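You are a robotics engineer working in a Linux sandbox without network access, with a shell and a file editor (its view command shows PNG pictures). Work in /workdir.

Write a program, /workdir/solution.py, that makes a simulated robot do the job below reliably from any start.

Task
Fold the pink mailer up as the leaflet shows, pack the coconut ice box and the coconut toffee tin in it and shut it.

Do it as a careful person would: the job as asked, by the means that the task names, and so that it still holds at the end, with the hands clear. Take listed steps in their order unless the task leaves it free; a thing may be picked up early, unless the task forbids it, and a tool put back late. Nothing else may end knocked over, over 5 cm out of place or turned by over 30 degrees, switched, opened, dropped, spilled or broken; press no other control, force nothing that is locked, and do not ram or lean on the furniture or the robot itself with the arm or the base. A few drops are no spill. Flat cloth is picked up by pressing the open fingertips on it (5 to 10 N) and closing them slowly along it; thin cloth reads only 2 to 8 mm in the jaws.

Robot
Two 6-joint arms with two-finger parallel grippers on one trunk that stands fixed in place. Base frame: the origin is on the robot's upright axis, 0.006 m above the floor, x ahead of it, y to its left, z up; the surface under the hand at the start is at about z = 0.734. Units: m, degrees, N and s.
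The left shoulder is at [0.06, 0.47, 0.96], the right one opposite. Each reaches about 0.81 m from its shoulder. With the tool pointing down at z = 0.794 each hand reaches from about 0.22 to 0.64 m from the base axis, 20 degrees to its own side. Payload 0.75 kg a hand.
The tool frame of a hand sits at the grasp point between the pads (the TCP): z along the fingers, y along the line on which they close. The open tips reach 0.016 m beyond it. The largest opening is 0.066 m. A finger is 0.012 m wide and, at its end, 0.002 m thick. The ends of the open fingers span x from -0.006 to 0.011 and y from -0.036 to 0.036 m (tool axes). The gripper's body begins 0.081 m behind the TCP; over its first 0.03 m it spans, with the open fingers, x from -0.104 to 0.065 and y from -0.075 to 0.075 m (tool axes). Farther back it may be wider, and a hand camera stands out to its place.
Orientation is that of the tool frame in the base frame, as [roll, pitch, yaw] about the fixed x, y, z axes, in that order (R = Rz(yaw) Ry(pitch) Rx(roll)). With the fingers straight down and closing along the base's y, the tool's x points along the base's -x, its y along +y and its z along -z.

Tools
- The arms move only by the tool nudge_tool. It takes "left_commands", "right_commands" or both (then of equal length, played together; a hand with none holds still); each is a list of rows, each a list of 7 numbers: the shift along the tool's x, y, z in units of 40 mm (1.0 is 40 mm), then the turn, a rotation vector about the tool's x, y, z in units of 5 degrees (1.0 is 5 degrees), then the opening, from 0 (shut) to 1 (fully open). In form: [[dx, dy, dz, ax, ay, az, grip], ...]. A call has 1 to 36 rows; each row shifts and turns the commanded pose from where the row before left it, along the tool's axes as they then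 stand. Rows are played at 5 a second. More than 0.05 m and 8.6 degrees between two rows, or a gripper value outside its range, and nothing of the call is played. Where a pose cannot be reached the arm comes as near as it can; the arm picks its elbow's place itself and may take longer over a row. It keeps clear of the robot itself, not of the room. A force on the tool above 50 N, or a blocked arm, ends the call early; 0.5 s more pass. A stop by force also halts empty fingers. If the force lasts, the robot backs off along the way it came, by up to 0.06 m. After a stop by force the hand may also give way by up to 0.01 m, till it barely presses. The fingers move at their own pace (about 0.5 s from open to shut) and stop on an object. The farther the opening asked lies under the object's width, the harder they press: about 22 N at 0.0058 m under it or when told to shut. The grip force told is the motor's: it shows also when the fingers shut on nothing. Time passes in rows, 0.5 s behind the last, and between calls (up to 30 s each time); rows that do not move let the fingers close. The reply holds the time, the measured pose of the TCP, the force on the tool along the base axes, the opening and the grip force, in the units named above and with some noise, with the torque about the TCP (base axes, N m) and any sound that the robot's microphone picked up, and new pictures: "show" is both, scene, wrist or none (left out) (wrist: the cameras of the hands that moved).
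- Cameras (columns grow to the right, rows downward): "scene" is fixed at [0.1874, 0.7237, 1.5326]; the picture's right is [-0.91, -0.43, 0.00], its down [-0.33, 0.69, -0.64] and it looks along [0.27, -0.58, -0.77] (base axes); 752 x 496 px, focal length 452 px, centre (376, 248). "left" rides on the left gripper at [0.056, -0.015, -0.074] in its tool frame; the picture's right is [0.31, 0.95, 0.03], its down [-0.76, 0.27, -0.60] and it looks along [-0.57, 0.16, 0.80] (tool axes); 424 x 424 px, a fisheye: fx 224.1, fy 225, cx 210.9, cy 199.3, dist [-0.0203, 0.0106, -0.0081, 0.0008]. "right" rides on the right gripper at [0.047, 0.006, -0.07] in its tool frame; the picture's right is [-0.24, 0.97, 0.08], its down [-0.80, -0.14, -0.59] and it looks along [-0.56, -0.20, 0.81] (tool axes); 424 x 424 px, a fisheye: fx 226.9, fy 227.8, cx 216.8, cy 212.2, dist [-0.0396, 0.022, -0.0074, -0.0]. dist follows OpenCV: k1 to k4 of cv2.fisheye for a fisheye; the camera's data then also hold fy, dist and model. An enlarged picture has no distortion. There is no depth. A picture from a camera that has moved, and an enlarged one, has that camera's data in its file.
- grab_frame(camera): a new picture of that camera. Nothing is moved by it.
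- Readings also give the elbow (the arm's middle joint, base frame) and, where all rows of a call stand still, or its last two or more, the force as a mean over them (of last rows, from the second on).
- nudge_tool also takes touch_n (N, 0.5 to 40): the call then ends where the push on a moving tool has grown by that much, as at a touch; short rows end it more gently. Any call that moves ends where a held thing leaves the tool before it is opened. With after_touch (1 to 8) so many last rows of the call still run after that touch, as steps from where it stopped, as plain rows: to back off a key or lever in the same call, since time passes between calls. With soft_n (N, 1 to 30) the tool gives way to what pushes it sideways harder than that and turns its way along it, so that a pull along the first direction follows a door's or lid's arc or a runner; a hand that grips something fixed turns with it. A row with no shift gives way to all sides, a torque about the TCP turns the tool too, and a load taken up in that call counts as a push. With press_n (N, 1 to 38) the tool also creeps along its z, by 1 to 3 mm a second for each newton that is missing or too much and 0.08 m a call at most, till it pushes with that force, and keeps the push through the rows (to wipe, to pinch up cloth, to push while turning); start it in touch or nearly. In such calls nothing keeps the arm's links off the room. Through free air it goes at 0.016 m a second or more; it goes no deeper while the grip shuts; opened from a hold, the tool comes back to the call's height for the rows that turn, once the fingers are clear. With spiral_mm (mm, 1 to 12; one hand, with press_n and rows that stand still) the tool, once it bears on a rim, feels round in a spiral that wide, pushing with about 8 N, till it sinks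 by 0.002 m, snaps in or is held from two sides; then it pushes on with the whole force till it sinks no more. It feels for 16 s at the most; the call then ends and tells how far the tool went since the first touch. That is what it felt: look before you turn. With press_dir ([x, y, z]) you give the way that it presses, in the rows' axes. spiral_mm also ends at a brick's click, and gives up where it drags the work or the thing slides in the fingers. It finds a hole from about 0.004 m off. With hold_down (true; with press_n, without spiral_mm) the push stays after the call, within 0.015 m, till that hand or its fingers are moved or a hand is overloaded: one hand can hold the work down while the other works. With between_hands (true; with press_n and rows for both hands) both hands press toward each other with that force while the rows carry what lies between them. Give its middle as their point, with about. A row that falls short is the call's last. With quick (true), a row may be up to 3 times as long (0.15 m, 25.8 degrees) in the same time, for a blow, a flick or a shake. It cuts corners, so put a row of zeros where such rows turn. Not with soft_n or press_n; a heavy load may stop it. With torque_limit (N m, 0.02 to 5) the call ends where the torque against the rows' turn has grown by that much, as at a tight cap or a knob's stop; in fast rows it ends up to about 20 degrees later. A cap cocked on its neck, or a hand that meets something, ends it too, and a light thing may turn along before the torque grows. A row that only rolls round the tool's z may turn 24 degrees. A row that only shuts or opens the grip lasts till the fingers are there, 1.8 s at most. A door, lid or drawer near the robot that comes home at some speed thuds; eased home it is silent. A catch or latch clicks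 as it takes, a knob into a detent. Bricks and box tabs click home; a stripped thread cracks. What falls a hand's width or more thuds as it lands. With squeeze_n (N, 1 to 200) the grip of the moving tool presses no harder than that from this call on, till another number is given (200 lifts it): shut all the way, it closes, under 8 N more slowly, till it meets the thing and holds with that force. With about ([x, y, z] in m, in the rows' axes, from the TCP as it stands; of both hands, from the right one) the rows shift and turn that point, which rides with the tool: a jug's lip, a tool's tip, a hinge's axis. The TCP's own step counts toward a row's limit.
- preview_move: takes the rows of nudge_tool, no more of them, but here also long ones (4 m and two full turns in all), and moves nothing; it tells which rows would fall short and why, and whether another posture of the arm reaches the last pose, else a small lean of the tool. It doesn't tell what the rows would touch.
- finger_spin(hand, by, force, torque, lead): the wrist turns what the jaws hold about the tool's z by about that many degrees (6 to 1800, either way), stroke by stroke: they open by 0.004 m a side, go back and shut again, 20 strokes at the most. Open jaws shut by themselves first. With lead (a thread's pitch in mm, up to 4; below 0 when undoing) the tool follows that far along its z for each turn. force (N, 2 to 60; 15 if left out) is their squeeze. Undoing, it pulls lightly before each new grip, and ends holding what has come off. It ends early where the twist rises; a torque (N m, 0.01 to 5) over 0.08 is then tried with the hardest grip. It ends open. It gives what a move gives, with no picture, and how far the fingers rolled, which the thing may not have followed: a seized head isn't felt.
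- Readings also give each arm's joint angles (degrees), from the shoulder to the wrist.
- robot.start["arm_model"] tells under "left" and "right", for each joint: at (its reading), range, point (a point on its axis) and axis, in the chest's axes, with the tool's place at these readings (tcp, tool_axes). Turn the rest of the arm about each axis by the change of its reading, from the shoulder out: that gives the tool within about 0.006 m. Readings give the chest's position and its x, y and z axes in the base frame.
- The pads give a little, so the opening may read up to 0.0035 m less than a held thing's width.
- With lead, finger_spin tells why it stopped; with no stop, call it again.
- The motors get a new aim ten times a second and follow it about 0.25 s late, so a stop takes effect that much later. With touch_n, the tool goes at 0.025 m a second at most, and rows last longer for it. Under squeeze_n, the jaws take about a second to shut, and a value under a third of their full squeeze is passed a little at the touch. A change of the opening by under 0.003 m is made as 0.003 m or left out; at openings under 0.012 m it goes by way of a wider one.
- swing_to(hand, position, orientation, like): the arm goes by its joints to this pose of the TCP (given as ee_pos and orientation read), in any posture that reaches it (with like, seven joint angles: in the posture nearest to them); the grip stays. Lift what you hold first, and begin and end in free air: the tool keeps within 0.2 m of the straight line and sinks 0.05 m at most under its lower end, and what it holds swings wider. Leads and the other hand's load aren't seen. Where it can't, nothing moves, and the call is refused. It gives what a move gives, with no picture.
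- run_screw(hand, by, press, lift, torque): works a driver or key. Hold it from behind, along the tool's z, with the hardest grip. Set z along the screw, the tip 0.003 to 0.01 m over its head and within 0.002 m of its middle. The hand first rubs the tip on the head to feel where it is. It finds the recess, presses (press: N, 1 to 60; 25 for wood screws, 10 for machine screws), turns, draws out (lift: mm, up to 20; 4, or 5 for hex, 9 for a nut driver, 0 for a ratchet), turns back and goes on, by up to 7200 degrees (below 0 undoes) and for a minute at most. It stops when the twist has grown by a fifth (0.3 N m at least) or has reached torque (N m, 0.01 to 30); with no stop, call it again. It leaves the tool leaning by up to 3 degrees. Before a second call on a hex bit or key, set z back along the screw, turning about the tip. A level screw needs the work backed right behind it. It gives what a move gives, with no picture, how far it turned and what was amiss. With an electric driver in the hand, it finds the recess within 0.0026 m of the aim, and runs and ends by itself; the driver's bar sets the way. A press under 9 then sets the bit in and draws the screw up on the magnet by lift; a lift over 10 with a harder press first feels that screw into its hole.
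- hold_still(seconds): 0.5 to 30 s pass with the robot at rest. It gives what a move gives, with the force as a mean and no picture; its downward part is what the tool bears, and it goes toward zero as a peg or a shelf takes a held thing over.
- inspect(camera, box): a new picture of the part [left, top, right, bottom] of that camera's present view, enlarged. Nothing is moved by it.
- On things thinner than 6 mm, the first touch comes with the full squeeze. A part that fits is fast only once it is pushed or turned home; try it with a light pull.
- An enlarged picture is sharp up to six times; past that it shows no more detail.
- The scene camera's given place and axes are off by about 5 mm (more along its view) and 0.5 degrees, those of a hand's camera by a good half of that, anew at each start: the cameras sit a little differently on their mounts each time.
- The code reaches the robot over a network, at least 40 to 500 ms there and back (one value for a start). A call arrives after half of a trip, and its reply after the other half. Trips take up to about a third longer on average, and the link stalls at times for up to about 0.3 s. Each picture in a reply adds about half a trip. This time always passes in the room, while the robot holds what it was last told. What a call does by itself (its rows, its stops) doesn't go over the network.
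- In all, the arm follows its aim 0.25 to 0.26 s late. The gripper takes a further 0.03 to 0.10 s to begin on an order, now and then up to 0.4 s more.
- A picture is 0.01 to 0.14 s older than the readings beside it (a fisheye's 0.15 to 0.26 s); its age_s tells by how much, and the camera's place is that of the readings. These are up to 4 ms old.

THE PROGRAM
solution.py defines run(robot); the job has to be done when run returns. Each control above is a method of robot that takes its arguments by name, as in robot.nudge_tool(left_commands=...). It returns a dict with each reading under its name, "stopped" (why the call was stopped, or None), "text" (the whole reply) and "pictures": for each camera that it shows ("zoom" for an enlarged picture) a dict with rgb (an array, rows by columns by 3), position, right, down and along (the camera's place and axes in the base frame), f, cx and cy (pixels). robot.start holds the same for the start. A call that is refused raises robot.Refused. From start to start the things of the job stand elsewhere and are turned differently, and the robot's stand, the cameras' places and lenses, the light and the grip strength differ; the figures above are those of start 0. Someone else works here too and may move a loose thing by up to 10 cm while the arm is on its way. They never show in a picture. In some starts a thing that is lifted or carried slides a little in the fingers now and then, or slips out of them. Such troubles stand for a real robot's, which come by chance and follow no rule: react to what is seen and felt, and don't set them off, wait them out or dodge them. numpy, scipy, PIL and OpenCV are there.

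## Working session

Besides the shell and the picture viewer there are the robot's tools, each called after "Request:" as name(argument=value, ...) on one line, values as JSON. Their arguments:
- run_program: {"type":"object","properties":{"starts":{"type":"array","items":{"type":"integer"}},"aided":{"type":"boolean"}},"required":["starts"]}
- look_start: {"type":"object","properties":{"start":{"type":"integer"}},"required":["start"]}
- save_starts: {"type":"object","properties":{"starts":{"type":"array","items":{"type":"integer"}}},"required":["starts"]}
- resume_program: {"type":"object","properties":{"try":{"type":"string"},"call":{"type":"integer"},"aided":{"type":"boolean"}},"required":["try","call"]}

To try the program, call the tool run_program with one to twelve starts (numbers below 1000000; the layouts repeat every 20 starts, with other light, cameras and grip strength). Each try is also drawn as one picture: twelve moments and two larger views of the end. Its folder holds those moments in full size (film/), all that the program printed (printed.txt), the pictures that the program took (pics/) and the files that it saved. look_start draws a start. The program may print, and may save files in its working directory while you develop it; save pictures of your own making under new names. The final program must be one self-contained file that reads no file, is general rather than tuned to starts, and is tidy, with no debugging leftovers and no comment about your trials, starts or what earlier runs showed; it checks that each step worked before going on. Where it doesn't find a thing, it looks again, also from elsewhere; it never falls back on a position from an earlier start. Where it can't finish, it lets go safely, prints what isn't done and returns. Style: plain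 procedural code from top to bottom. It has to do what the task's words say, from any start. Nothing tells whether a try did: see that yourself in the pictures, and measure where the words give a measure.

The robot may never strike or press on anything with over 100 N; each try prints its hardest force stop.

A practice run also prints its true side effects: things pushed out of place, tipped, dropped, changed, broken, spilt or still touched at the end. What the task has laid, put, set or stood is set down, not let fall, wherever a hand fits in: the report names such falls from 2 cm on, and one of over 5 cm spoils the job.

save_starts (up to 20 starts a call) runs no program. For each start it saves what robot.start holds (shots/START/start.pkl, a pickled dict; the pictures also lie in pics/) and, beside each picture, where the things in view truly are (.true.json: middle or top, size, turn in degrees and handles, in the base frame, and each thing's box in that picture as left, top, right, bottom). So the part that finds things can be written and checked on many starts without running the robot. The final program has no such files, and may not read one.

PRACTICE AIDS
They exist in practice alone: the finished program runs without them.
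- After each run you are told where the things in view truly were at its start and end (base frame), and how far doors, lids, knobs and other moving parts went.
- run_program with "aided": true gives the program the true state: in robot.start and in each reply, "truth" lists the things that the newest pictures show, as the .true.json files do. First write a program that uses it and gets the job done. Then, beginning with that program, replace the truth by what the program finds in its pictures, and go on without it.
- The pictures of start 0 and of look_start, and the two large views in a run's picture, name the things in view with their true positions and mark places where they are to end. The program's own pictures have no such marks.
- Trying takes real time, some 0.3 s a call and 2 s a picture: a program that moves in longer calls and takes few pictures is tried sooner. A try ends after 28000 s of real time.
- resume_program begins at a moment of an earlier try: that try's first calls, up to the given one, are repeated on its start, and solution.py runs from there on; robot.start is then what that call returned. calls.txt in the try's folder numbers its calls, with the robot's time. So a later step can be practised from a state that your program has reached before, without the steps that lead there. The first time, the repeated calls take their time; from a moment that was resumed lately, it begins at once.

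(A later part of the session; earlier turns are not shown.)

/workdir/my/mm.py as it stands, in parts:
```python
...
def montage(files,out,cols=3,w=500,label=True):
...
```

Request:
run_program(starts=[120,121,122,123,124,125,126,127,128,129])

```text
start 120: the program ran to its end; ended at 1128 s after 538 calls; force stops 0; side effects: none; picture: runs/097_start120/film.png
truly, at the start (base frame, m): pink mailer middle [0.351, 0.272, 0.735], turned -67.0 degrees; coconut ice box middle [0.534, -0.185, 0.747], turned -163.0 degrees; pink mailer inside top [0.355, 0.274, 0.736], turned -67.0 degrees; coconut toffee tin middle [0.523, -0.086, 0.748], turned -93.0 degrees; pink mailer left outer wall middle [0.306, 0.378, 0.735], turned to -0.0 degrees (shut 90.0, open 0.0); pink mailer back wall middle [0.432, 0.307, 0.735], turned to -0.0 degrees (shut 90.0, open 0.0); pink mailer left back ear middle [0.389, 0.403, 0.735], turned to 0.0 degrees (shut 90.0, open 0.0); pink mailer front wall middle [0.27, 0.238, 0.735], turned to 0.0 degrees (shut 90.0, open 0.0); pink mailer left wall top middle [0.292, 0.41, 0.735], turned to 0.0 degrees (shut 90.0, open 0.0); pink mailer left front ear middle [0.23, 0.335, 0.735], turned to -0.0 degrees (shut 90.0, open 0.0); pink mailer left inner wall middle [0.278, 0.442, 0.735], turned to 0.0 degrees (shut 90.0, open 0.0); pink mailer right outer wall middle [0.396, 0.167, 0.735], turned to -0.0 degrees (shut 90.0, open 0.0); pink mailer right back ear middle [0.472, 0.21, 0.735], turned to 0.0 degrees (shut 90.0, open 0.0); pink mailer lid middle [0.511, 0.341, 0.735], turned to -0.0 degrees (shut 90.0, open 0.0); pink mailer left lid wing middle [0.474, 0.429, 0.735], turned to 0.0 degrees (shut 90.0,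 open 0.0); pink mailer right front ear middle [0.312, 0.142, 0.735], turned to -0.0 degrees (shut 90.0, open 0.0)
truly, at the end (base frame, m): pink mailer middle [0.391, 0.088, 0.735], turned -85.0 degrees; coconut ice box middle [0.394, 0.118, 0.746], turned -171.0 degrees; pink mailer inside top [0.395, 0.088, 0.736], turned -85.0 degrees; coconut toffee tin middle [0.4, 0.054, 0.747], turned 173.0 degrees; pink mailer left wall top middle [0.384, 0.167, 0.798], turned to 90.6 degrees (shut 90.0, open 0.0); pink mailer left outer wall middle [0.384, 0.171, 0.767], turned to 89.6 degrees (shut 90.0, open 0.0); pink mailer left lid wing middle [0.386, 0.159, 0.773], turned to 90.5 degrees (shut 90.0, open 0.0)
truly, parts that move: pink mailer left outer wall turns from 90 (shut) to 0 (open) degrees: -0 at the start, -0 to 90.4 on the way, 89.6 at the end; pink mailer back wall turns from 90 (shut) to 0 (open) degrees: -0 at the start, -0.2 to 146.1 on the way, 91.1 at the end; pink mailer left back ear turns from 90 (shut) to 0 (open) degrees: 0 at the start, -35 to 162.8 on the way, 89.5 at the end; pink mailer front wall turns from 90 (shut) to 0 (open) degrees: 0 at the start, 0 to 144.4 on the way, 89.3 at the end; pink mailer left wall top turns from 90 (shut) to 0 (open) degrees: 0 at the start, 0 to 99 on the way, 90.6 at the end; pink mailer left front ear turns from 90 (shut) to 0 (open) degrees: -0 at the start, -35.3 to 159.6 on the way, 89.5 at the end; pink mailer left inner wall turns from 90 (shut) to 0 (open) degrees: 0 at the start, 0 to 109.8 on the way, 88.8 at the end; pink mailer right outer wall turns from 90 (shut) to 0 (open) degrees: -0 at the start, -1.3 to 90.5 on the way, 89.6 at the end
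The mailer is folded, packed and shut.

start 121: the program ran to its end; ended at 1001 s after 526 calls; force stops 0; side effects: none; picture: runs/097_start121/film.png
truly, at the start (base frame, m): pink mailer middle [0.305, 0.019, 0.741], turned -109.0 degrees; coconut ice box middle [0.367, -0.392, 0.753], turned -161.0 degrees; pink mailer inside top [0.309, 0.018, 0.743], turned -109.0 degrees; coconut toffee tin middle [0.418, -0.315, 0.753], turned 25.0 degrees; black sweets tray middle [0.379, -0.362, 0.746], turned 149.0 degrees; pink mailer right outer wall middle [0.268, -0.09, 0.741], turned to -0.0 degrees (shut 90.0, open 0.0); pink mailer front wall middle [0.222, 0.047, 0.741], turned to 0.0 degrees (shut 90.0, open 0.0); pink mailer back wall middle [0.389, -0.009, 0.741], turned to -0.0 degrees (shut 90.0, open 0.0); pink mailer right front ear middle [0.189, -0.052, 0.741], turned to -0.0 degrees (shut 90.0, open 0.0); pink mailer right back ear middle [0.353, -0.108, 0.741], turned to 0.0 degrees (shut 90.0, open 0.0); pink mailer right wall top middle [0.257, -0.123, 0.741], turned to 0.0 degrees (shut 90.0, open 0.0); pink mailer left outer wall middle [0.342, 0.128, 0.741], turned to -0.0 degrees (shut 90.0, open 0.0); pink mailer left front ear middle [0.257, 0.146, 0.741], turned to -0.0 degrees (shut 90.0, open 0.0); pink mailer right inner wall middle [0.246, -0.155, 0.741], turned to 0.0 degrees (shut 90.0, open 0.0); pink mailer left back ear middle [0.421, 0.091, 0.741], turned to 0.0 degrees (shut 90.0, open 0.0); pink mailer left wall top middle [0.353, 0.161, 0.741], turned to 0.0 degrees (shut 90.0, open 0.0)
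truly, at the end (base frame, m): pink mailer middle [0.403, 0.084, 0.741], turned -84.0 degrees; coconut ice box middle [0.404, 0.114, 0.752], turned 10.0 degrees; pink mailer inside top [0.407, 0.085, 0.743], turned -84.0 degrees; coconut toffee tin middle [0.412, 0.051, 0.752], turned 53.0 degrees; black sweets tray middle [0.379, -0.362, 0.746], turned 149.0 degrees; pink mailer left wall top middle [0.395, 0.164, 0.804], turned to 92.2 degrees (shut 90.0, open 0.0); pink mailer left outer wall middle [0.394, 0.167, 0.773], turned to 89.6 degrees (shut 90.0, open 0.0); pink mailer left lid wing middle [0.396, 0.156, 0.779], turned to 90.1 degrees (shut 90.0, open 0.0); pink mailer left inner wall middle [0.395, 0.16, 0.773], turned to 87.2 degrees (shut 90.0, open 0.0)
truly, parts that move: pink mailer right outer wall turns from 90 (shut) to 0 (open) degrees: -0 at the start, -7.5 to 90.4 on the way, 89.6 at the end; pink mailer front wall turns from 90 (shut) to 0 (open) degrees: 0 at the start, 0 to 149.2 on the way, 89.3 at the end; pink mailer back wall turns from 90 (shut) to 0 (open) degrees: -0 at the start, -0.6 to 149.5 on the way, 91 at the end; pink mailer right front ear turns from 90 (shut) to 0 (open) degrees: -0 at the start, -31 to 162 on the way, 89.5 at the end; pink mailer right back ear turns from 90 (shut) to 0 (open) degrees: 0 at the start, -33.7 to 150.3 on the way, 89.5 at the end; pink mailer right wall top turns from 90 (shut) to 0 (open) degrees: 0 at the start, -0.1 to 94 on the way, 89.8 at the end; pink mailer left outer wall turns from 90 (shut) to 0 (open) degrees: -0 at the start, -0 to 90.4 on the way, 89.6 at the end; pink mailer left front ear turns from 90 (shut) to 0 (open) degrees: -0 at the start, -39.6 to 159.6 on the way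, 89.5 at the end
The mailer is folded, packed and shut.

start 122: the program ran to its end; ended at 1049 s after 526 calls; force stops 0; side effects: none; picture: runs/097_start122/film.png
truly, at the start (base frame, m): pink mailer middle [0.4, 0.257, 0.747], turned -47.0 degrees; coconut ice box middle [0.564, 0.02, 0.759], turned 59.0 degrees; pink mailer inside top [0.403, 0.259, 0.748], turned -47.0 degrees; coconut toffee tin middle [0.608, -0.065, 0.76], turned -32.0 degrees; pink mailer front wall middle [0.336, 0.197, 0.747], turned to 0.0 degrees (shut 90.0, open 0.0); pink mailer left front ear middle [0.265, 0.274, 0.747], turned to -0.0 degrees (shut 90.0, open 0.0); pink mailer left outer wall middle [0.322, 0.341, 0.747], turned to -0.0 degrees (shut 90.0, open 0.0); pink mailer right front ear middle [0.409, 0.121, 0.747], turned to -0.0 degrees (shut 90.0, open 0.0); pink mailer left wall top middle [0.298, 0.366, 0.747], turned to 0.0 degrees (shut 90.0, open 0.0); pink mailer back wall middle [0.465, 0.317, 0.747], turned to -0.0 degrees (shut 90.0, open 0.0); pink mailer right outer wall middle [0.479, 0.173, 0.747], turned to -0.0 degrees (shut 90.0, open 0.0); pink mailer left back ear middle [0.392, 0.393, 0.747], turned to 0.0 degrees (shut 90.0, open 0.0); pink mailer left inner wall middle [0.275, 0.391, 0.747], turned to 0.0 degrees (shut 90.0, open 0.0); pink mailer right wall top middle [0.503, 0.147, 0.747], turned to 0.0 degrees (shut 90.0, open 0.0); pink mailer right back ear middle [0.535, 0.239, 0.747], turned to 0.0 degrees (shut 90.0, open 0.0); pink mailer right inner wall middle [0.526, 0.122, 0.747], turned to 0.0 degrees (shut 90.0, open 0.0)
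truly, at the end (base frame, m): pink mailer middle [0.391, 0.086, 0.747], turned -85.0 degrees; coconut ice box middle [0.385, 0.12, 0.758], turned 12.0 degrees; pink mailer inside top [0.395, 0.086, 0.748], turned -85.0 degrees; coconut toffee tin middle [0.394, 0.055, 0.758], turned -67.0 degrees; pink mailer left wall top middle [0.383, 0.165, 0.81], turned to 92.7 degrees (shut 90.0, open 0.0); pink mailer left outer wall middle [0.383, 0.169, 0.779], turned to 89.6 degrees (shut 90.0, open 0.0); pink mailer left lid wing middle [0.385, 0.157, 0.784], turned to 90.3 degrees (shut 90.0, open 0.0); pink mailer left inner wall middle [0.384, 0.162, 0.778], turned to 86.6 degrees (shut 90.0, open 0.0)
truly, parts that move: pink mailer front wall turns from 90 (shut) to 0 (open) degrees: 0 at the start, 0 to 146.6 on the way, 89.4 at the end; pink mailer left front ear turns from 90 (shut) to 0 (open) degrees: -0 at the start, -37.8 to 159.9 on the way, 89.5 at the end; pink mailer left outer wall turns from 90 (shut) to 0 (open) degrees: -0 at the start, -0 to 90.5 on the way, 89.6 at the end; pink mailer right front ear turns from 90 (shut) to 0 (open) degrees: -0 at the start, -23.4 to 161.3 on the way, 89.5 at the end; pink mailer left wall top turns from 90 (shut) to 0 (open) degrees: 0 at the start, 0 to 99.1 on the way, 92.7 at the end; pink mailer back wall turns from 90 (shut) to 0 (open) degrees: -0 at the start, -0.1 to 144.7 on the way, 91 at the end; pink mailer right outer wall turns from 90 (shut) to 0 (open) degrees: -0 at the start, -5.5 to 90.5 on the way, 89.6 at the end; pink mailer left back ear turns from 90 (shut) to 0 (open) degrees: 0 at the start, -35.5 to 159.1 on the way, 89.5 at the end
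The mailer is folded, packed and shut.

start 123: the program ran to its end; ended at 1013 s after 526 calls; force stops 0; side effects: none; picture: runs/097_start123/film.png
truly, at the start (base frame, m): pink mailer middle [0.318, 0.143, 0.738], turned -70.0 degrees; coconut ice box middle [0.49, -0.18, 0.751], turned 14.0 degrees; pink mailer inside top [0.321, 0.144, 0.739], turned -70.0 degrees; coconut toffee tin middle [0.458, -0.097, 0.75], turned 123.0 degrees; black sweets tray middle [0.465, -0.15, 0.742], turned -166.0 degrees; pink mailer right inner wall middle [0.38, -0.031, 0.738], turned to 0.0 degrees (shut 90.0, open 0.0); pink mailer right wall top middle [0.368, 0.002, 0.738], turned to 0.0 degrees (shut 90.0, open 0.0); pink mailer right outer wall middle [0.356, 0.035, 0.738], turned to -0.0 degrees (shut 90.0, open 0.0); pink mailer right front ear middle [0.272, 0.015, 0.738], turned to -0.0 degrees (shut 90.0, open 0.0); pink mailer left back ear middle [0.364, 0.271, 0.738], turned to 0.0 degrees (shut 90.0, open 0.0); pink mailer back wall middle [0.401, 0.173, 0.738], turned to -0.0 degrees (shut 90.0, open 0.0); pink mailer left outer wall middle [0.279, 0.251, 0.738], turned to -0.0 degrees (shut 90.0, open 0.0); pink mailer right back ear middle [0.435, 0.073, 0.738], turned to 0.0 degrees (shut 90.0, open 0.0); pink mailer left wall top middle [0.267, 0.284, 0.738], turned to 0.0 degrees (shut 90.0, open 0.0); pink mailer left lid wing middle [0.45, 0.291, 0.738], turned to 0.0 degrees (shut 90.0, open 0.0); pink mailer lid middle [0.482, 0.202, 0.738], turned to -0.0 degrees (shut 90.0, open 0.0)
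truly, at the end (base frame, m): pink mailer middle [0.397, 0.087, 0.738], turned -85.0 degrees; coconut ice box middle [0.401, 0.122, 0.75], turned -171.0 degrees; pink mailer inside top [0.401, 0.087, 0.739], turned -85.0 degrees; coconut toffee tin middle [0.407, 0.054, 0.749], turned -60.0 degrees; pink mailer left wall top middle [0.39, 0.167, 0.801], turned to 90.7 degrees (shut 90.0, open 0.0); pink mailer left outer wall middle [0.39, 0.17, 0.77], turned to 89.6 degrees (shut 90.0, open 0.0); pink mailer left lid wing middle [0.391, 0.159, 0.778], turned to 89.5 degrees (shut 90.0, open 0.0); mailer leaflet middle [0.702, 0.319, 0.869], turned -85.0 degrees
truly, parts that move: pink mailer right inner wall turns from 90 (shut) to 0 (open) degrees: 0 at the start, 0 to 111.5 on the way, 86.6 at the end; pink mailer right wall top turns from 90 (shut) to 0 (open) degrees: 0 at the start, -0.1 to 98.5 on the way, 92.8 at the end; pink mailer right outer wall turns from 90 (shut) to 0 (open) degrees: -0 at the start, -4.3 to 90.4 on the way, 89.6 at the end; pink mailer right front ear turns from 90 (shut) to 0 (open) degrees: -0 at the start, -14.7 to 160.5 on the way, 89.5 at the end; pink mailer left back ear turns from 90 (shut) to 0 (open) degrees: 0 at the start, -32.9 to 159.4 on the way, 89.5 at the end; pink mailer back wall turns from 90 (shut) to 0 (open) degrees: -0 at the start, -0.2 to 143.1 on the way, 90.9 at the end; pink mailer left outer wall turns from 90 (shut) to 0 (open) degrees: -0 at the start, -0 to 90.5 on the way, 89.6 at the end; pink mailer right back ear turns from 90 (shut) to 0 (open) degrees: 0 at the start, -14.2 to 153.4 on the way, 89.5 at the end
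The mailer is folded, packed and shut.

start 124: the program ran to its end; ended at 1046 s after 534 calls; force stops 0; side effects: none; picture: runs/097_start124/film.png
truly, at the start (base frame, m): pink mailer middle [0.318, 0.199, 0.74], turned -71.0 degrees; coconut ice box middle [0.446, -0.172, 0.752], turned -95.0 degrees; pink mailer inside top [0.322, 0.2, 0.741], turned -71.0 degrees; coconut toffee tin middle [0.357, -0.174, 0.751], turned -47.0 degrees; black sweets tray middle [0.401, -0.175, 0.744], turned -74.0 degrees; pink mailer back wall middle [0.401, 0.227, 0.74], turned to -0.0 degrees (shut 90.0, open 0.0); pink mailer right inner wall middle [0.377, 0.025, 0.74], turned to 0.0 degrees (shut 90.0, open 0.0); pink mailer right back ear middle [0.433, 0.127, 0.74], turned to 0.0 degrees (shut 90.0, open 0.0); pink mailer right outer wall middle [0.355, 0.09, 0.74], turned to -0.0 degrees (shut 90.0, open 0.0); pink mailer right wall top middle [0.366, 0.057, 0.74], turned to 0.0 degrees (shut 90.0, open 0.0); pink mailer lid middle [0.483, 0.255, 0.74], turned to -0.0 degrees (shut 90.0, open 0.0); pink mailer front wall middle [0.235, 0.171, 0.74], turned to 0.0 degrees (shut 90.0, open 0.0); pink mailer left back ear middle [0.367, 0.326, 0.74], turned to 0.0 degrees (shut 90.0, open 0.0); pink mailer right lid wing middle [0.514, 0.164, 0.74], turned to 0.0 degrees (shut 90.0, open 0.0); pink mailer right front ear middle [0.269, 0.072, 0.74], turned to -0.0 degrees (shut 90.0, open 0.0); pink mailer left outer wall middle [0.281, 0.308, 0.74], turned to -0.0 degrees (shut 90.0, open 0.0)
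truly, at the end (base frame, m): pink mailer middle [0.394, 0.084, 0.74], turned -85.0 degrees; coconut ice box middle [0.397, 0.117, 0.751], turned -172.0 degrees; pink mailer inside top [0.397, 0.084, 0.741], turned -85.0 degrees; coconut toffee tin middle [0.404, 0.051, 0.75], turned -81.0 degrees; pink mailer left wall top middle [0.387, 0.164, 0.803], turned to 92.8 degrees (shut 90.0, open 0.0); pink mailer left outer wall middle [0.386, 0.167, 0.772], turned to 89.6 degrees (shut 90.0, open 0.0); pink mailer left lid wing middle [0.388, 0.156, 0.778], turned to 89.0 degrees (shut 90.0, open 0.0); pink mailer left inner wall middle [0.387, 0.16, 0.772], turned to 86.5 degrees (shut 90.0, open 0.0); black sweets tray middle [0.401, -0.175, 0.744], turned -74.0 degrees; mailer leaflet middle [0.707, 0.32, 0.871], turned -79.0 degrees
truly, parts that move: pink mailer back wall turns from 90 (shut) to 0 (open) degrees: -0 at the start, -0.2 to 146.2 on the way, 91 at the end; pink mailer right inner wall turns from 90 (shut) to 0 (open) degrees: 0 at the start, -0.1 to 110.6 on the way, 87 at the end; pink mailer right back ear turns from 90 (shut) to 0 (open) degrees: 0 at the start, -23.4 to 154.4 on the way, 89.5 at the end; pink mailer right outer wall turns from 90 (shut) to 0 (open) degrees: -0 at the start, -5.2 to 90.4 on the way, 89.6 at the end; pink mailer right wall top turns from 90 (shut) to 0 (open) degrees: 0 at the start, -0.1 to 98.8 on the way, 92.4 at the end; pink mailer lid turns from 90 (shut) to 0 (open) degrees: -0 at the start, -1.3 to 91.4 on the way, 91.4 at the end; pink mailer front wall turns from 90 (shut) to 0 (open) degrees: 0 at the start, 0 to 147.1 on the way, 89.4 at the end; pink mailer left back ear turns from 90 (shut) to 0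 (open) degrees: 0 at the start, -35.6 to 157 on the way, 89.5 at the end
The mailer is folded, packed and shut.

start 125: the program ran to its end; ended at 1020 s after 530 calls; force stops 0; side effects: none; picture: runs/097_start125/film.png
truly, at the start (base frame, m): pink mailer middle [0.321, 0.121, 0.733], turned -90.0 degrees; coconut ice box middle [0.491, -0.234, 0.745], turned 20.0 degrees; pink mailer inside top [0.325, 0.121, 0.735], turned -90.0 degrees; coconut toffee tin middle [0.456, -0.139, 0.745], turned -170.0 degrees; pink mailer right inner wall middle [0.32, -0.063, 0.733], turned to 0.0 degrees (shut 90.0, open 0.0); pink mailer right wall top middle [0.32, -0.029, 0.733], turned to 0.0 degrees (shut 90.0, open 0.0); pink mailer right outer wall middle [0.32, 0.006, 0.733], turned to -0.0 degrees (shut 90.0, open 0.0); pink mailer right back ear middle [0.407, 0.016, 0.733], turned to 0.0 degrees (shut 90.0, open 0.0); pink mailer right front ear middle [0.233, 0.017, 0.733], turned to -0.0 degrees (shut 90.0, open 0.0); black sweets tray middle [0.487, -0.172, 0.738], turned -167.0 degrees; pink mailer back wall middle [0.409, 0.121, 0.733], turned to -0.0 degrees (shut 90.0, open 0.0); pink mailer front wall middle [0.233, 0.122, 0.733], turned to 0.0 degrees (shut 90.0, open 0.0); pink mailer right lid wing middle [0.495, 0.025, 0.733], turned to 0.0 degrees (shut 90.0, open 0.0); pink mailer left outer wall middle [0.321, 0.236, 0.733], turned to -0.0 degrees (shut 90.0, open 0.0); pink mailer left back ear middle [0.408, 0.226, 0.733], turned to 0.0 degrees (shut 90.0, open 0.0); pink mailer left front ear middle [0.235, 0.227, 0.733], turned to -0.0 degrees (shut 90.0, open 0.0)
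truly, at the end (base frame, m): pink mailer middle [0.39, 0.079, 0.733], turned -86.0 degrees; coconut ice box middle [0.395, 0.111, 0.744], turned -178.0 degrees; pink mailer inside top [0.394, 0.079, 0.735], turned -86.0 degrees; coconut toffee tin middle [0.398, 0.046, 0.744], turned 95.0 degrees; pink mailer left wall top middle [0.384, 0.159, 0.796], turned to 88.9 degrees (shut 90.0, open 0.0); pink mailer left outer wall middle [0.384, 0.162, 0.765], turned to 89.6 degrees (shut 90.0, open 0.0); pink mailer left lid wing middle [0.386, 0.151, 0.771], turned to 89.1 degrees (shut 90.0, open 0.0)
truly, parts that move: pink mailer right inner wall turns from 90 (shut) to 0 (open) degrees: 0 at the start, 0 to 110.8 on the way, 88.8 at the end; pink mailer right wall top turns from 90 (shut) to 0 (open) degrees: 0 at the start, -0.1 to 98.8 on the way, 90.6 at the end; pink mailer right outer wall turns from 90 (shut) to 0 (open) degrees: -0 at the start, -6.3 to 90.5 on the way, 89.6 at the end; pink mailer right back ear turns from 90 (shut) to 0 (open) degrees: 0 at the start, -35 to 163.1 on the way, 89.5 at the end; pink mailer right front ear turns from 90 (shut) to 0 (open) degrees: -0 at the start, -32.1 to 163.7 on the way, 89.5 at the end; pink mailer back wall turns from 90 (shut) to 0 (open) degrees: -0 at the start, -0.2 to 149.8 on the way, 91.1 at the end; pink mailer front wall turns from 90 (shut) to 0 (open) degrees: 0 at the start, 0 to 149.4 on the way, 89.3 at the end; pink mailer right lid wing turns from 90 (shut) to 0 (open) degrees: 0 at the start, -15.4 to 153.9 on the way, 89.9 at the end
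The mailer is folded, packed and shut.

start 126: the program ran to its end; ended at 988 s after 530 calls; force stops 0; side effects: none; picture: runs/097_start126/film.png
truly, at the start (base frame, m): pink mailer middle [0.385, 0.248, 0.748], turned -92.0 degrees; coconut ice box middle [0.538, -0.087, 0.761], turned -14.0 degrees; pink mailer inside top [0.389, 0.248, 0.75], turned -92.0 degrees; coconut toffee tin middle [0.46, -0.033, 0.76], turned 105.0 degrees; pink mailer left outer wall middle [0.389, 0.363, 0.748], turned to -0.0 degrees (shut 90.0, open 0.0); pink mailer left wall top middle [0.391, 0.398, 0.748], turned to 0.0 degrees (shut 90.0, open 0.0); pink mailer left back ear middle [0.476, 0.35, 0.748], turned to 0.0 degrees (shut 90.0, open 0.0); pink mailer left inner wall middle [0.392, 0.432, 0.748], turned to 0.0 degrees (shut 90.0, open 0.0); pink mailer left front ear middle [0.302, 0.357, 0.748], turned to -0.0 degrees (shut 90.0, open 0.0); pink mailer back wall middle [0.473, 0.245, 0.748], turned to -0.0 degrees (shut 90.0, open 0.0); pink mailer left lid wing middle [0.563, 0.336, 0.748], turned to 0.0 degrees (shut 90.0, open 0.0); pink mailer front wall middle [0.297, 0.252, 0.748], turned to 0.0 degrees (shut 90.0, open 0.0); pink mailer lid middle [0.559, 0.241, 0.748], turned to -0.0 degrees (shut 90.0, open 0.0); pink mailer right back ear middle [0.467, 0.14, 0.748], turned to 0.0 degrees (shut 90.0, open 0.0); pink mailer right outer wall middle [0.38, 0.133, 0.748], turned to -0.0 degrees (shut 90.0, open 0.0); pink mailer tuck flap middle [0.642, 0.238, 0.748], turned to -0.0 degrees (shut 90.0, open 0.0)
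truly, at the end (base frame, m): pink mailer middle [0.394, 0.122, 0.748], turned -87.0 degrees; coconut ice box middle [0.4, 0.158, 0.759], turned 7.0 degrees; pink mailer inside top [0.398, 0.122, 0.75], turned -87.0 degrees; coconut toffee tin middle [0.4, 0.087, 0.759], turned -19.0 degrees; pink mailer left wall top middle [0.39, 0.202, 0.811], turned to 92.8 degrees (shut 90.0, open 0.0); pink mailer left outer wall middle [0.39, 0.205, 0.78], turned to 89.6 degrees (shut 90.0, open 0.0); pink mailer left lid wing middle [0.392, 0.194, 0.786], turned to 89.5 degrees (shut 90.0, open 0.0); pink mailer left inner wall middle [0.39, 0.198, 0.78], turned to 86.6 degrees (shut 90.0, open 0.0); pink mailer lid middle [0.394, 0.122, 0.809], turned to 91.3 degrees (shut 90.0, open 0.0); pink mailer front wall middle [0.337, 0.119, 0.78], turned to 89.3 degrees (shut 90.0, open 0.0); pink mailer tuck flap middle [0.34, 0.119, 0.779], turned to 88.3 degrees (shut 90.0, open 0.0)
truly, parts that move: pink mailer left outer wall turns from 90 (shut) to 0 (open) degrees: -0 at the start, -0 to 90.4 on the way, 89.6 at the end; pink mailer left wall top turns from 90 (shut) to 0 (open) degrees: 0 at the start, 0 to 99.2 on the way, 92.8 at the end; pink mailer left back ear turns from 90 (shut) to 0 (open) degrees: 0 at the start, -35.1 to 157.6 on the way, 89.5 at the end; pink mailer left inner wall turns from 90 (shut) to 0 (open) degrees: 0 at the start, 0 to 114.7 on the way, 86.6 at the end; pink mailer left front ear turns from 90 (shut) to 0 (open) degrees: -0 at the start, -37.4 to 160.1 on the way, 89.5 at the end; pink mailer back wall turns from 90 (shut) to 0 (open) degrees: -0 at the start, -0.2 to 144.6 on the way, 91 at the end; pink mailer left lid wing turns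 from 90 (shut) to 0 (open) degrees: 0 at the start, -0.6 to 153.5 on the way, 89.5 at the end; pink mailer front wall turns from 90 (shut) to 0 (open) degrees: 0 at the start, 0 to 145.7 on the way, 89.3 at the end
The mailer is folded, packed and shut.

start 127: the program ran to its end; ended at 1039 s after 542 calls; force stops 0; side effects: none; picture: runs/097_start127/film.png
truly, at the start (base frame, m): pink mailer middle [0.362, 0.169, 0.746], turned -92.0 degrees; coconut ice box middle [0.444, -0.171, 0.757], turned -141.0 degrees; pink mailer inside top [0.366, 0.168, 0.747], turned -92.0 degrees; coconut toffee tin middle [0.485, -0.241, 0.757], turned -122.0 degrees; pink mailer back wall middle [0.45, 0.165, 0.746], turned to -0.0 degrees (shut 90.0, open 0.0); pink mailer front wall middle [0.275, 0.172, 0.746], turned to 0.0 degrees (shut 90.0, open 0.0); pink mailer left outer wall middle [0.367, 0.283, 0.746], turned to -0.0 degrees (shut 90.0, open 0.0); pink mailer left back ear middle [0.453, 0.27, 0.746], turned to 0.0 degrees (shut 90.0, open 0.0); pink mailer right outer wall middle [0.358, 0.054, 0.746], turned to -0.0 degrees (shut 90.0, open 0.0); pink mailer right back ear middle [0.445, 0.06, 0.746], turned to 0.0 degrees (shut 90.0, open 0.0); pink mailer left wall top middle [0.368, 0.318, 0.746], turned to 0.0 degrees (shut 90.0, open 0.0); pink mailer left front ear middle [0.28, 0.277, 0.746], turned to -0.0 degrees (shut 90.0, open 0.0); pink mailer lid middle [0.536, 0.162, 0.746], turned to -0.0 degrees (shut 90.0, open 0.0); pink mailer right front ear middle [0.271, 0.067, 0.746], turned to -0.0 degrees (shut 90.0, open 0.0); pink mailer right wall top middle [0.356, 0.019, 0.746], turned to 0.0 degrees (shut 90.0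, open 0.0); pink mailer right inner wall middle [0.355, -0.015, 0.746], turned to 0.0 degrees (shut 90.0, open 0.0)
truly, at the end (base frame, m): pink mailer middle [0.393, 0.076, 0.746], turned -87.0 degrees; coconut ice box middle [0.395, 0.107, 0.756], turned 7.0 degrees; pink mailer inside top [0.397, 0.076, 0.747], turned -87.0 degrees; coconut toffee tin middle [0.401, 0.041, 0.756], turned -96.0 degrees; pink mailer left wall top middle [0.388, 0.156, 0.809], turned to 90.8 degrees (shut 90.0, open 0.0); pink mailer left outer wall middle [0.388, 0.159, 0.777], turned to 89.6 degrees (shut 90.0, open 0.0); pink mailer left lid wing middle [0.389, 0.148, 0.783], turned to 89.0 degrees (shut 90.0, open 0.0); black sweets tray middle [0.449, -0.218, 0.75], turned 27.0 degrees
truly, parts that move: pink mailer back wall turns from 90 (shut) to 0 (open) degrees: -0 at the start, -0.2 to 143.4 on the way, 91 at the end; pink mailer front wall turns from 90 (shut) to 0 (open) degrees: 0 at the start, 0 to 144.3 on the way, 89.3 at the end; pink mailer left outer wall turns from 90 (shut) to 0 (open) degrees: -0 at the start, -0 to 90.4 on the way, 89.6 at the end; pink mailer left back ear turns from 90 (shut) to 0 (open) degrees: 0 at the start, -33.9 to 156.6 on the way, 89.5 at the end; pink mailer right outer wall turns from 90 (shut) to 0 (open) degrees: -0 at the start, -2.7 to 90.5 on the way, 89.6 at the end; pink mailer right back ear turns from 90 (shut) to 0 (open) degrees: 0 at the start, -15.1 to 157.4 on the way, 89.5 at the end; pink mailer left wall top turns from 90 (shut) to 0 (open) degrees: 0 at the start, 0 to 96.6 on the way, 90.8 at the end; pink mailer left front ear turns from 90 (shut) to 0 (open) degrees: -0 at the start, -35.7 to 161.9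 on the way, 89.5 at the end
The mailer is folded, packed and shut.

start 128: the program ran to its end; ended at 1165 s after 577 calls; force stops 0; side effects: none; picture: runs/097_start128/film.png
truly, at the start (base frame, m): pink mailer middle [0.352, 0.136, 0.734], turned -121.0 degrees; coconut ice box middle [0.358, -0.223, 0.747], turned 90.0 degrees; pink mailer inside top [0.355, 0.134, 0.736], turned -121.0 degrees; coconut toffee tin middle [0.429, -0.244, 0.746], turned 128.0 degrees; pink mailer left outer wall middle [0.412, 0.234, 0.734], turned to -0.0 degrees (shut 90.0, open 0.0); pink mailer left front ear middle [0.333, 0.271, 0.734], turned to -0.0 degrees (shut 90.0, open 0.0); pink mailer front wall middle [0.277, 0.182, 0.734], turned to 0.0 degrees (shut 90.0, open 0.0); pink mailer left wall top middle [0.43, 0.264, 0.734], turned to 0.0 degrees (shut 90.0, open 0.0); pink mailer left back ear middle [0.481, 0.181, 0.734], turned to 0.0 degrees (shut 90.0, open 0.0); pink mailer back wall middle [0.427, 0.09, 0.734], turned to -0.0 degrees (shut 90.0, open 0.0); pink mailer left inner wall middle [0.448, 0.293, 0.734], turned to 0.0 degrees (shut 90.0, open 0.0); black sweets tray middle [0.399, -0.221, 0.739], turned 74.0 degrees; pink mailer right inner wall middle [0.256, -0.021, 0.734], turned to 0.0 degrees (shut 90.0, open 0.0); pink mailer right back ear middle [0.371, 0.001, 0.734], turned to 0.0 degrees (shut 90.0, open 0.0); pink mailer right outer wall middle [0.292, 0.038, 0.734], turned to -0.0 degrees (shut 90.0, open 0.0); pink mailer right wall top middle [0.274, 0.008, 0.734], turned to 0.0 degrees (shut 90.0, open 0.0)
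truly, at the end (base frame, m): pink mailer middle [0.393, 0.082, 0.734], turned -85.0 degrees; coconut ice box middle [0.395, 0.121, 0.746], turned 4.0 degrees; pink mailer inside top [0.397, 0.082, 0.736], turned -85.0 degrees; coconut toffee tin middle [0.401, 0.051, 0.745], turned 177.0 degrees; pink mailer left wall top middle [0.385, 0.162, 0.797], turned to 88.7 degrees (shut 90.0, open 0.0); black sweets tray middle [0.399, -0.221, 0.739], turned 74.0 degrees; pink mailer left outer wall middle [0.385, 0.165, 0.766], turned to 89.6 degrees (shut 90.0, open 0.0); pink mailer left lid wing middle [0.387, 0.154, 0.772], turned to 90.2 degrees (shut 90.0, open 0.0)
truly, parts that move: pink mailer left outer wall turns from 90 (shut) to 0 (open) degrees: -0 at the start, -0 to 90.4 on the way, 89.6 at the end; pink mailer left front ear turns from 90 (shut) to 0 (open) degrees: -0 at the start, -36 to 160 on the way, 89.5 at the end; pink mailer front wall turns from 90 (shut) to 0 (open) degrees: 0 at the start, 0 to 147.7 on the way, 89.4 at the end; pink mailer left wall top turns from 90 (shut) to 0 (open) degrees: 0 at the start, 0 to 98.8 on the way, 88.7 at the end; pink mailer left back ear turns from 90 (shut) to 0 (open) degrees: 0 at the start, -37.2 to 157 on the way, 89.5 at the end; pink mailer back wall turns from 90 (shut) to 0 (open) degrees: -0 at the start, -0.2 to 148.5 on the way, 91 at the end; pink mailer left inner wall turns from 90 (shut) to 0 (open) degrees: 0 at the start, 0 to 110.3 on the way, 90.7 at the end; pink mailer right inner wall turns from 90 (shut) to 0 (open) degrees: 0 at the start, 0 to 110.4 on the way, 89.2 at the end
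Trouble at "pack the coconut toffee tin": the toffee tin is not in the jaws.
The mailer is folded, packed and shut.

start 129: the program ran to its end; ended at 1065 s after 542 calls; force stops 0; side effects: none; picture: runs/097_start129/film.png
truly, at the start (base frame, m): pink mailer middle [0.362, 0.153, 0.746], turned -83.0 degrees; coconut ice box middle [0.469, -0.195, 0.758], turned -132.0 degrees; pink mailer inside top [0.366, 0.153, 0.747], turned -83.0 degrees; coconut toffee tin middle [0.411, -0.145, 0.758], turned -154.0 degrees; pink mailer front wall middle [0.275, 0.142, 0.746], turned to 0.0 degrees (shut 90.0, open 0.0); pink mailer left front ear middle [0.264, 0.247, 0.746], turned to -0.0 degrees (shut 90.0, open 0.0); pink mailer left outer wall middle [0.349, 0.267, 0.746], turned to -0.0 degrees (shut 90.0, open 0.0); pink mailer right front ear middle [0.289, 0.038, 0.746], turned to -0.0 degrees (shut 90.0, open 0.0); pink mailer back wall middle [0.45, 0.163, 0.746], turned to -0.0 degrees (shut 90.0, open 0.0); pink mailer right inner wall middle [0.384, -0.03, 0.746], turned to 0.0 degrees (shut 90.0, open 0.0); pink mailer right outer wall middle [0.376, 0.038, 0.746], turned to -0.0 degrees (shut 90.0, open 0.0); pink mailer left wall top middle [0.345, 0.301, 0.746], turned to 0.0 degrees (shut 90.0, open 0.0); pink mailer right wall top middle [0.38, 0.004, 0.746], turned to 0.0 degrees (shut 90.0, open 0.0); pink mailer left back ear middle [0.436, 0.267, 0.746], turned to 0.0 degrees (shut 90.0, open 0.0); pink mailer left inner wall middle [0.341, 0.335, 0.746], turned to 0.0 degrees (shut 90.0, open 0.0); pink mailer right back ear middle [0.461, 0.058, 0.746], turned to 0.0 degrees (shut 90.0, open 0.0)
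truly, at the end (base frame, m): pink mailer middle [0.393, 0.078, 0.746], turned -86.0 degrees; coconut ice box middle [0.396, 0.108, 0.758], turned -170.0 degrees; pink mailer inside top [0.397, 0.078, 0.747], turned -86.0 degrees; coconut toffee tin middle [0.404, 0.043, 0.757], turned 113.0 degrees; pink mailer left wall top middle [0.388, 0.158, 0.809], turned to 90.5 degrees (shut 90.0, open 0.0); pink mailer left outer wall middle [0.388, 0.161, 0.778], turned to 89.6 degrees (shut 90.0, open 0.0); pink mailer left lid wing middle [0.389, 0.15, 0.783], turned to 89.0 degrees (shut 90.0, open 0.0); pink mailer left inner wall middle [0.388, 0.154, 0.778], turned to 88.9 degrees (shut 90.0, open 0.0); black sweets tray middle [0.442, -0.161, 0.75], turned -155.0 degrees
truly, parts that move: pink mailer front wall turns from 90 (shut) to 0 (open) degrees: 0 at the start, 0 to 147.1 on the way, 89.3 at the end; pink mailer left front ear turns from 90 (shut) to 0 (open) degrees: -0 at the start, -37.7 to 160.6 on the way, 89.5 at the end; pink mailer left outer wall turns from 90 (shut) to 0 (open) degrees: -0 at the start, -0 to 90.4 on the way, 89.6 at the end; pink mailer right front ear turns from 90 (shut) to 0 (open) degrees: -0 at the start, -24.9 to 160.5 on the way, 89.5 at the end; pink mailer back wall turns from 90 (shut) to 0 (open) degrees: -0 at the start, -0.2 to 145.8 on the way, 91.1 at the end; pink mailer right inner wall turns from 90 (shut) to 0 (open) degrees: 0 at the start, 0 to 111 on the way, 88.8 at the end; pink mailer right outer wall turns from 90 (shut) to 0 (open) degrees: -0 at the start, -6 to 90.5 on the way, 89.6 at the end; pink mailer left wall top turns from 90 (shut) to 0 (open) degrees: 0 at the start, 0 to 98.4 on the way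, 90.5 at the end
The mailer is folded, packed and shut.
```

```bash
cd /workdir && python3 - <<'E'
import sys,glob,cv2;sys.path.insert(0,'my');from mm import montage
ims=[]
def add(f,t):
    im=cv2.imread(f);cv2.putText(im,t,(4,26),0,.8,(0,255,255),2);ims.append(im)
for s in range(120,130): add(sorted(glob.glob(f'runs/097_start{s}/pics/*t.png'))[-1],f'{s} end')
for f in sorted(glob.glob('runs/097_start128/pics/*right.png'))[-20:-5]: add(f,'128 '+f.split('/')[-1][:3])
montage(ims,'my/a.png',5,300)
E
```

```text
(no output)
```

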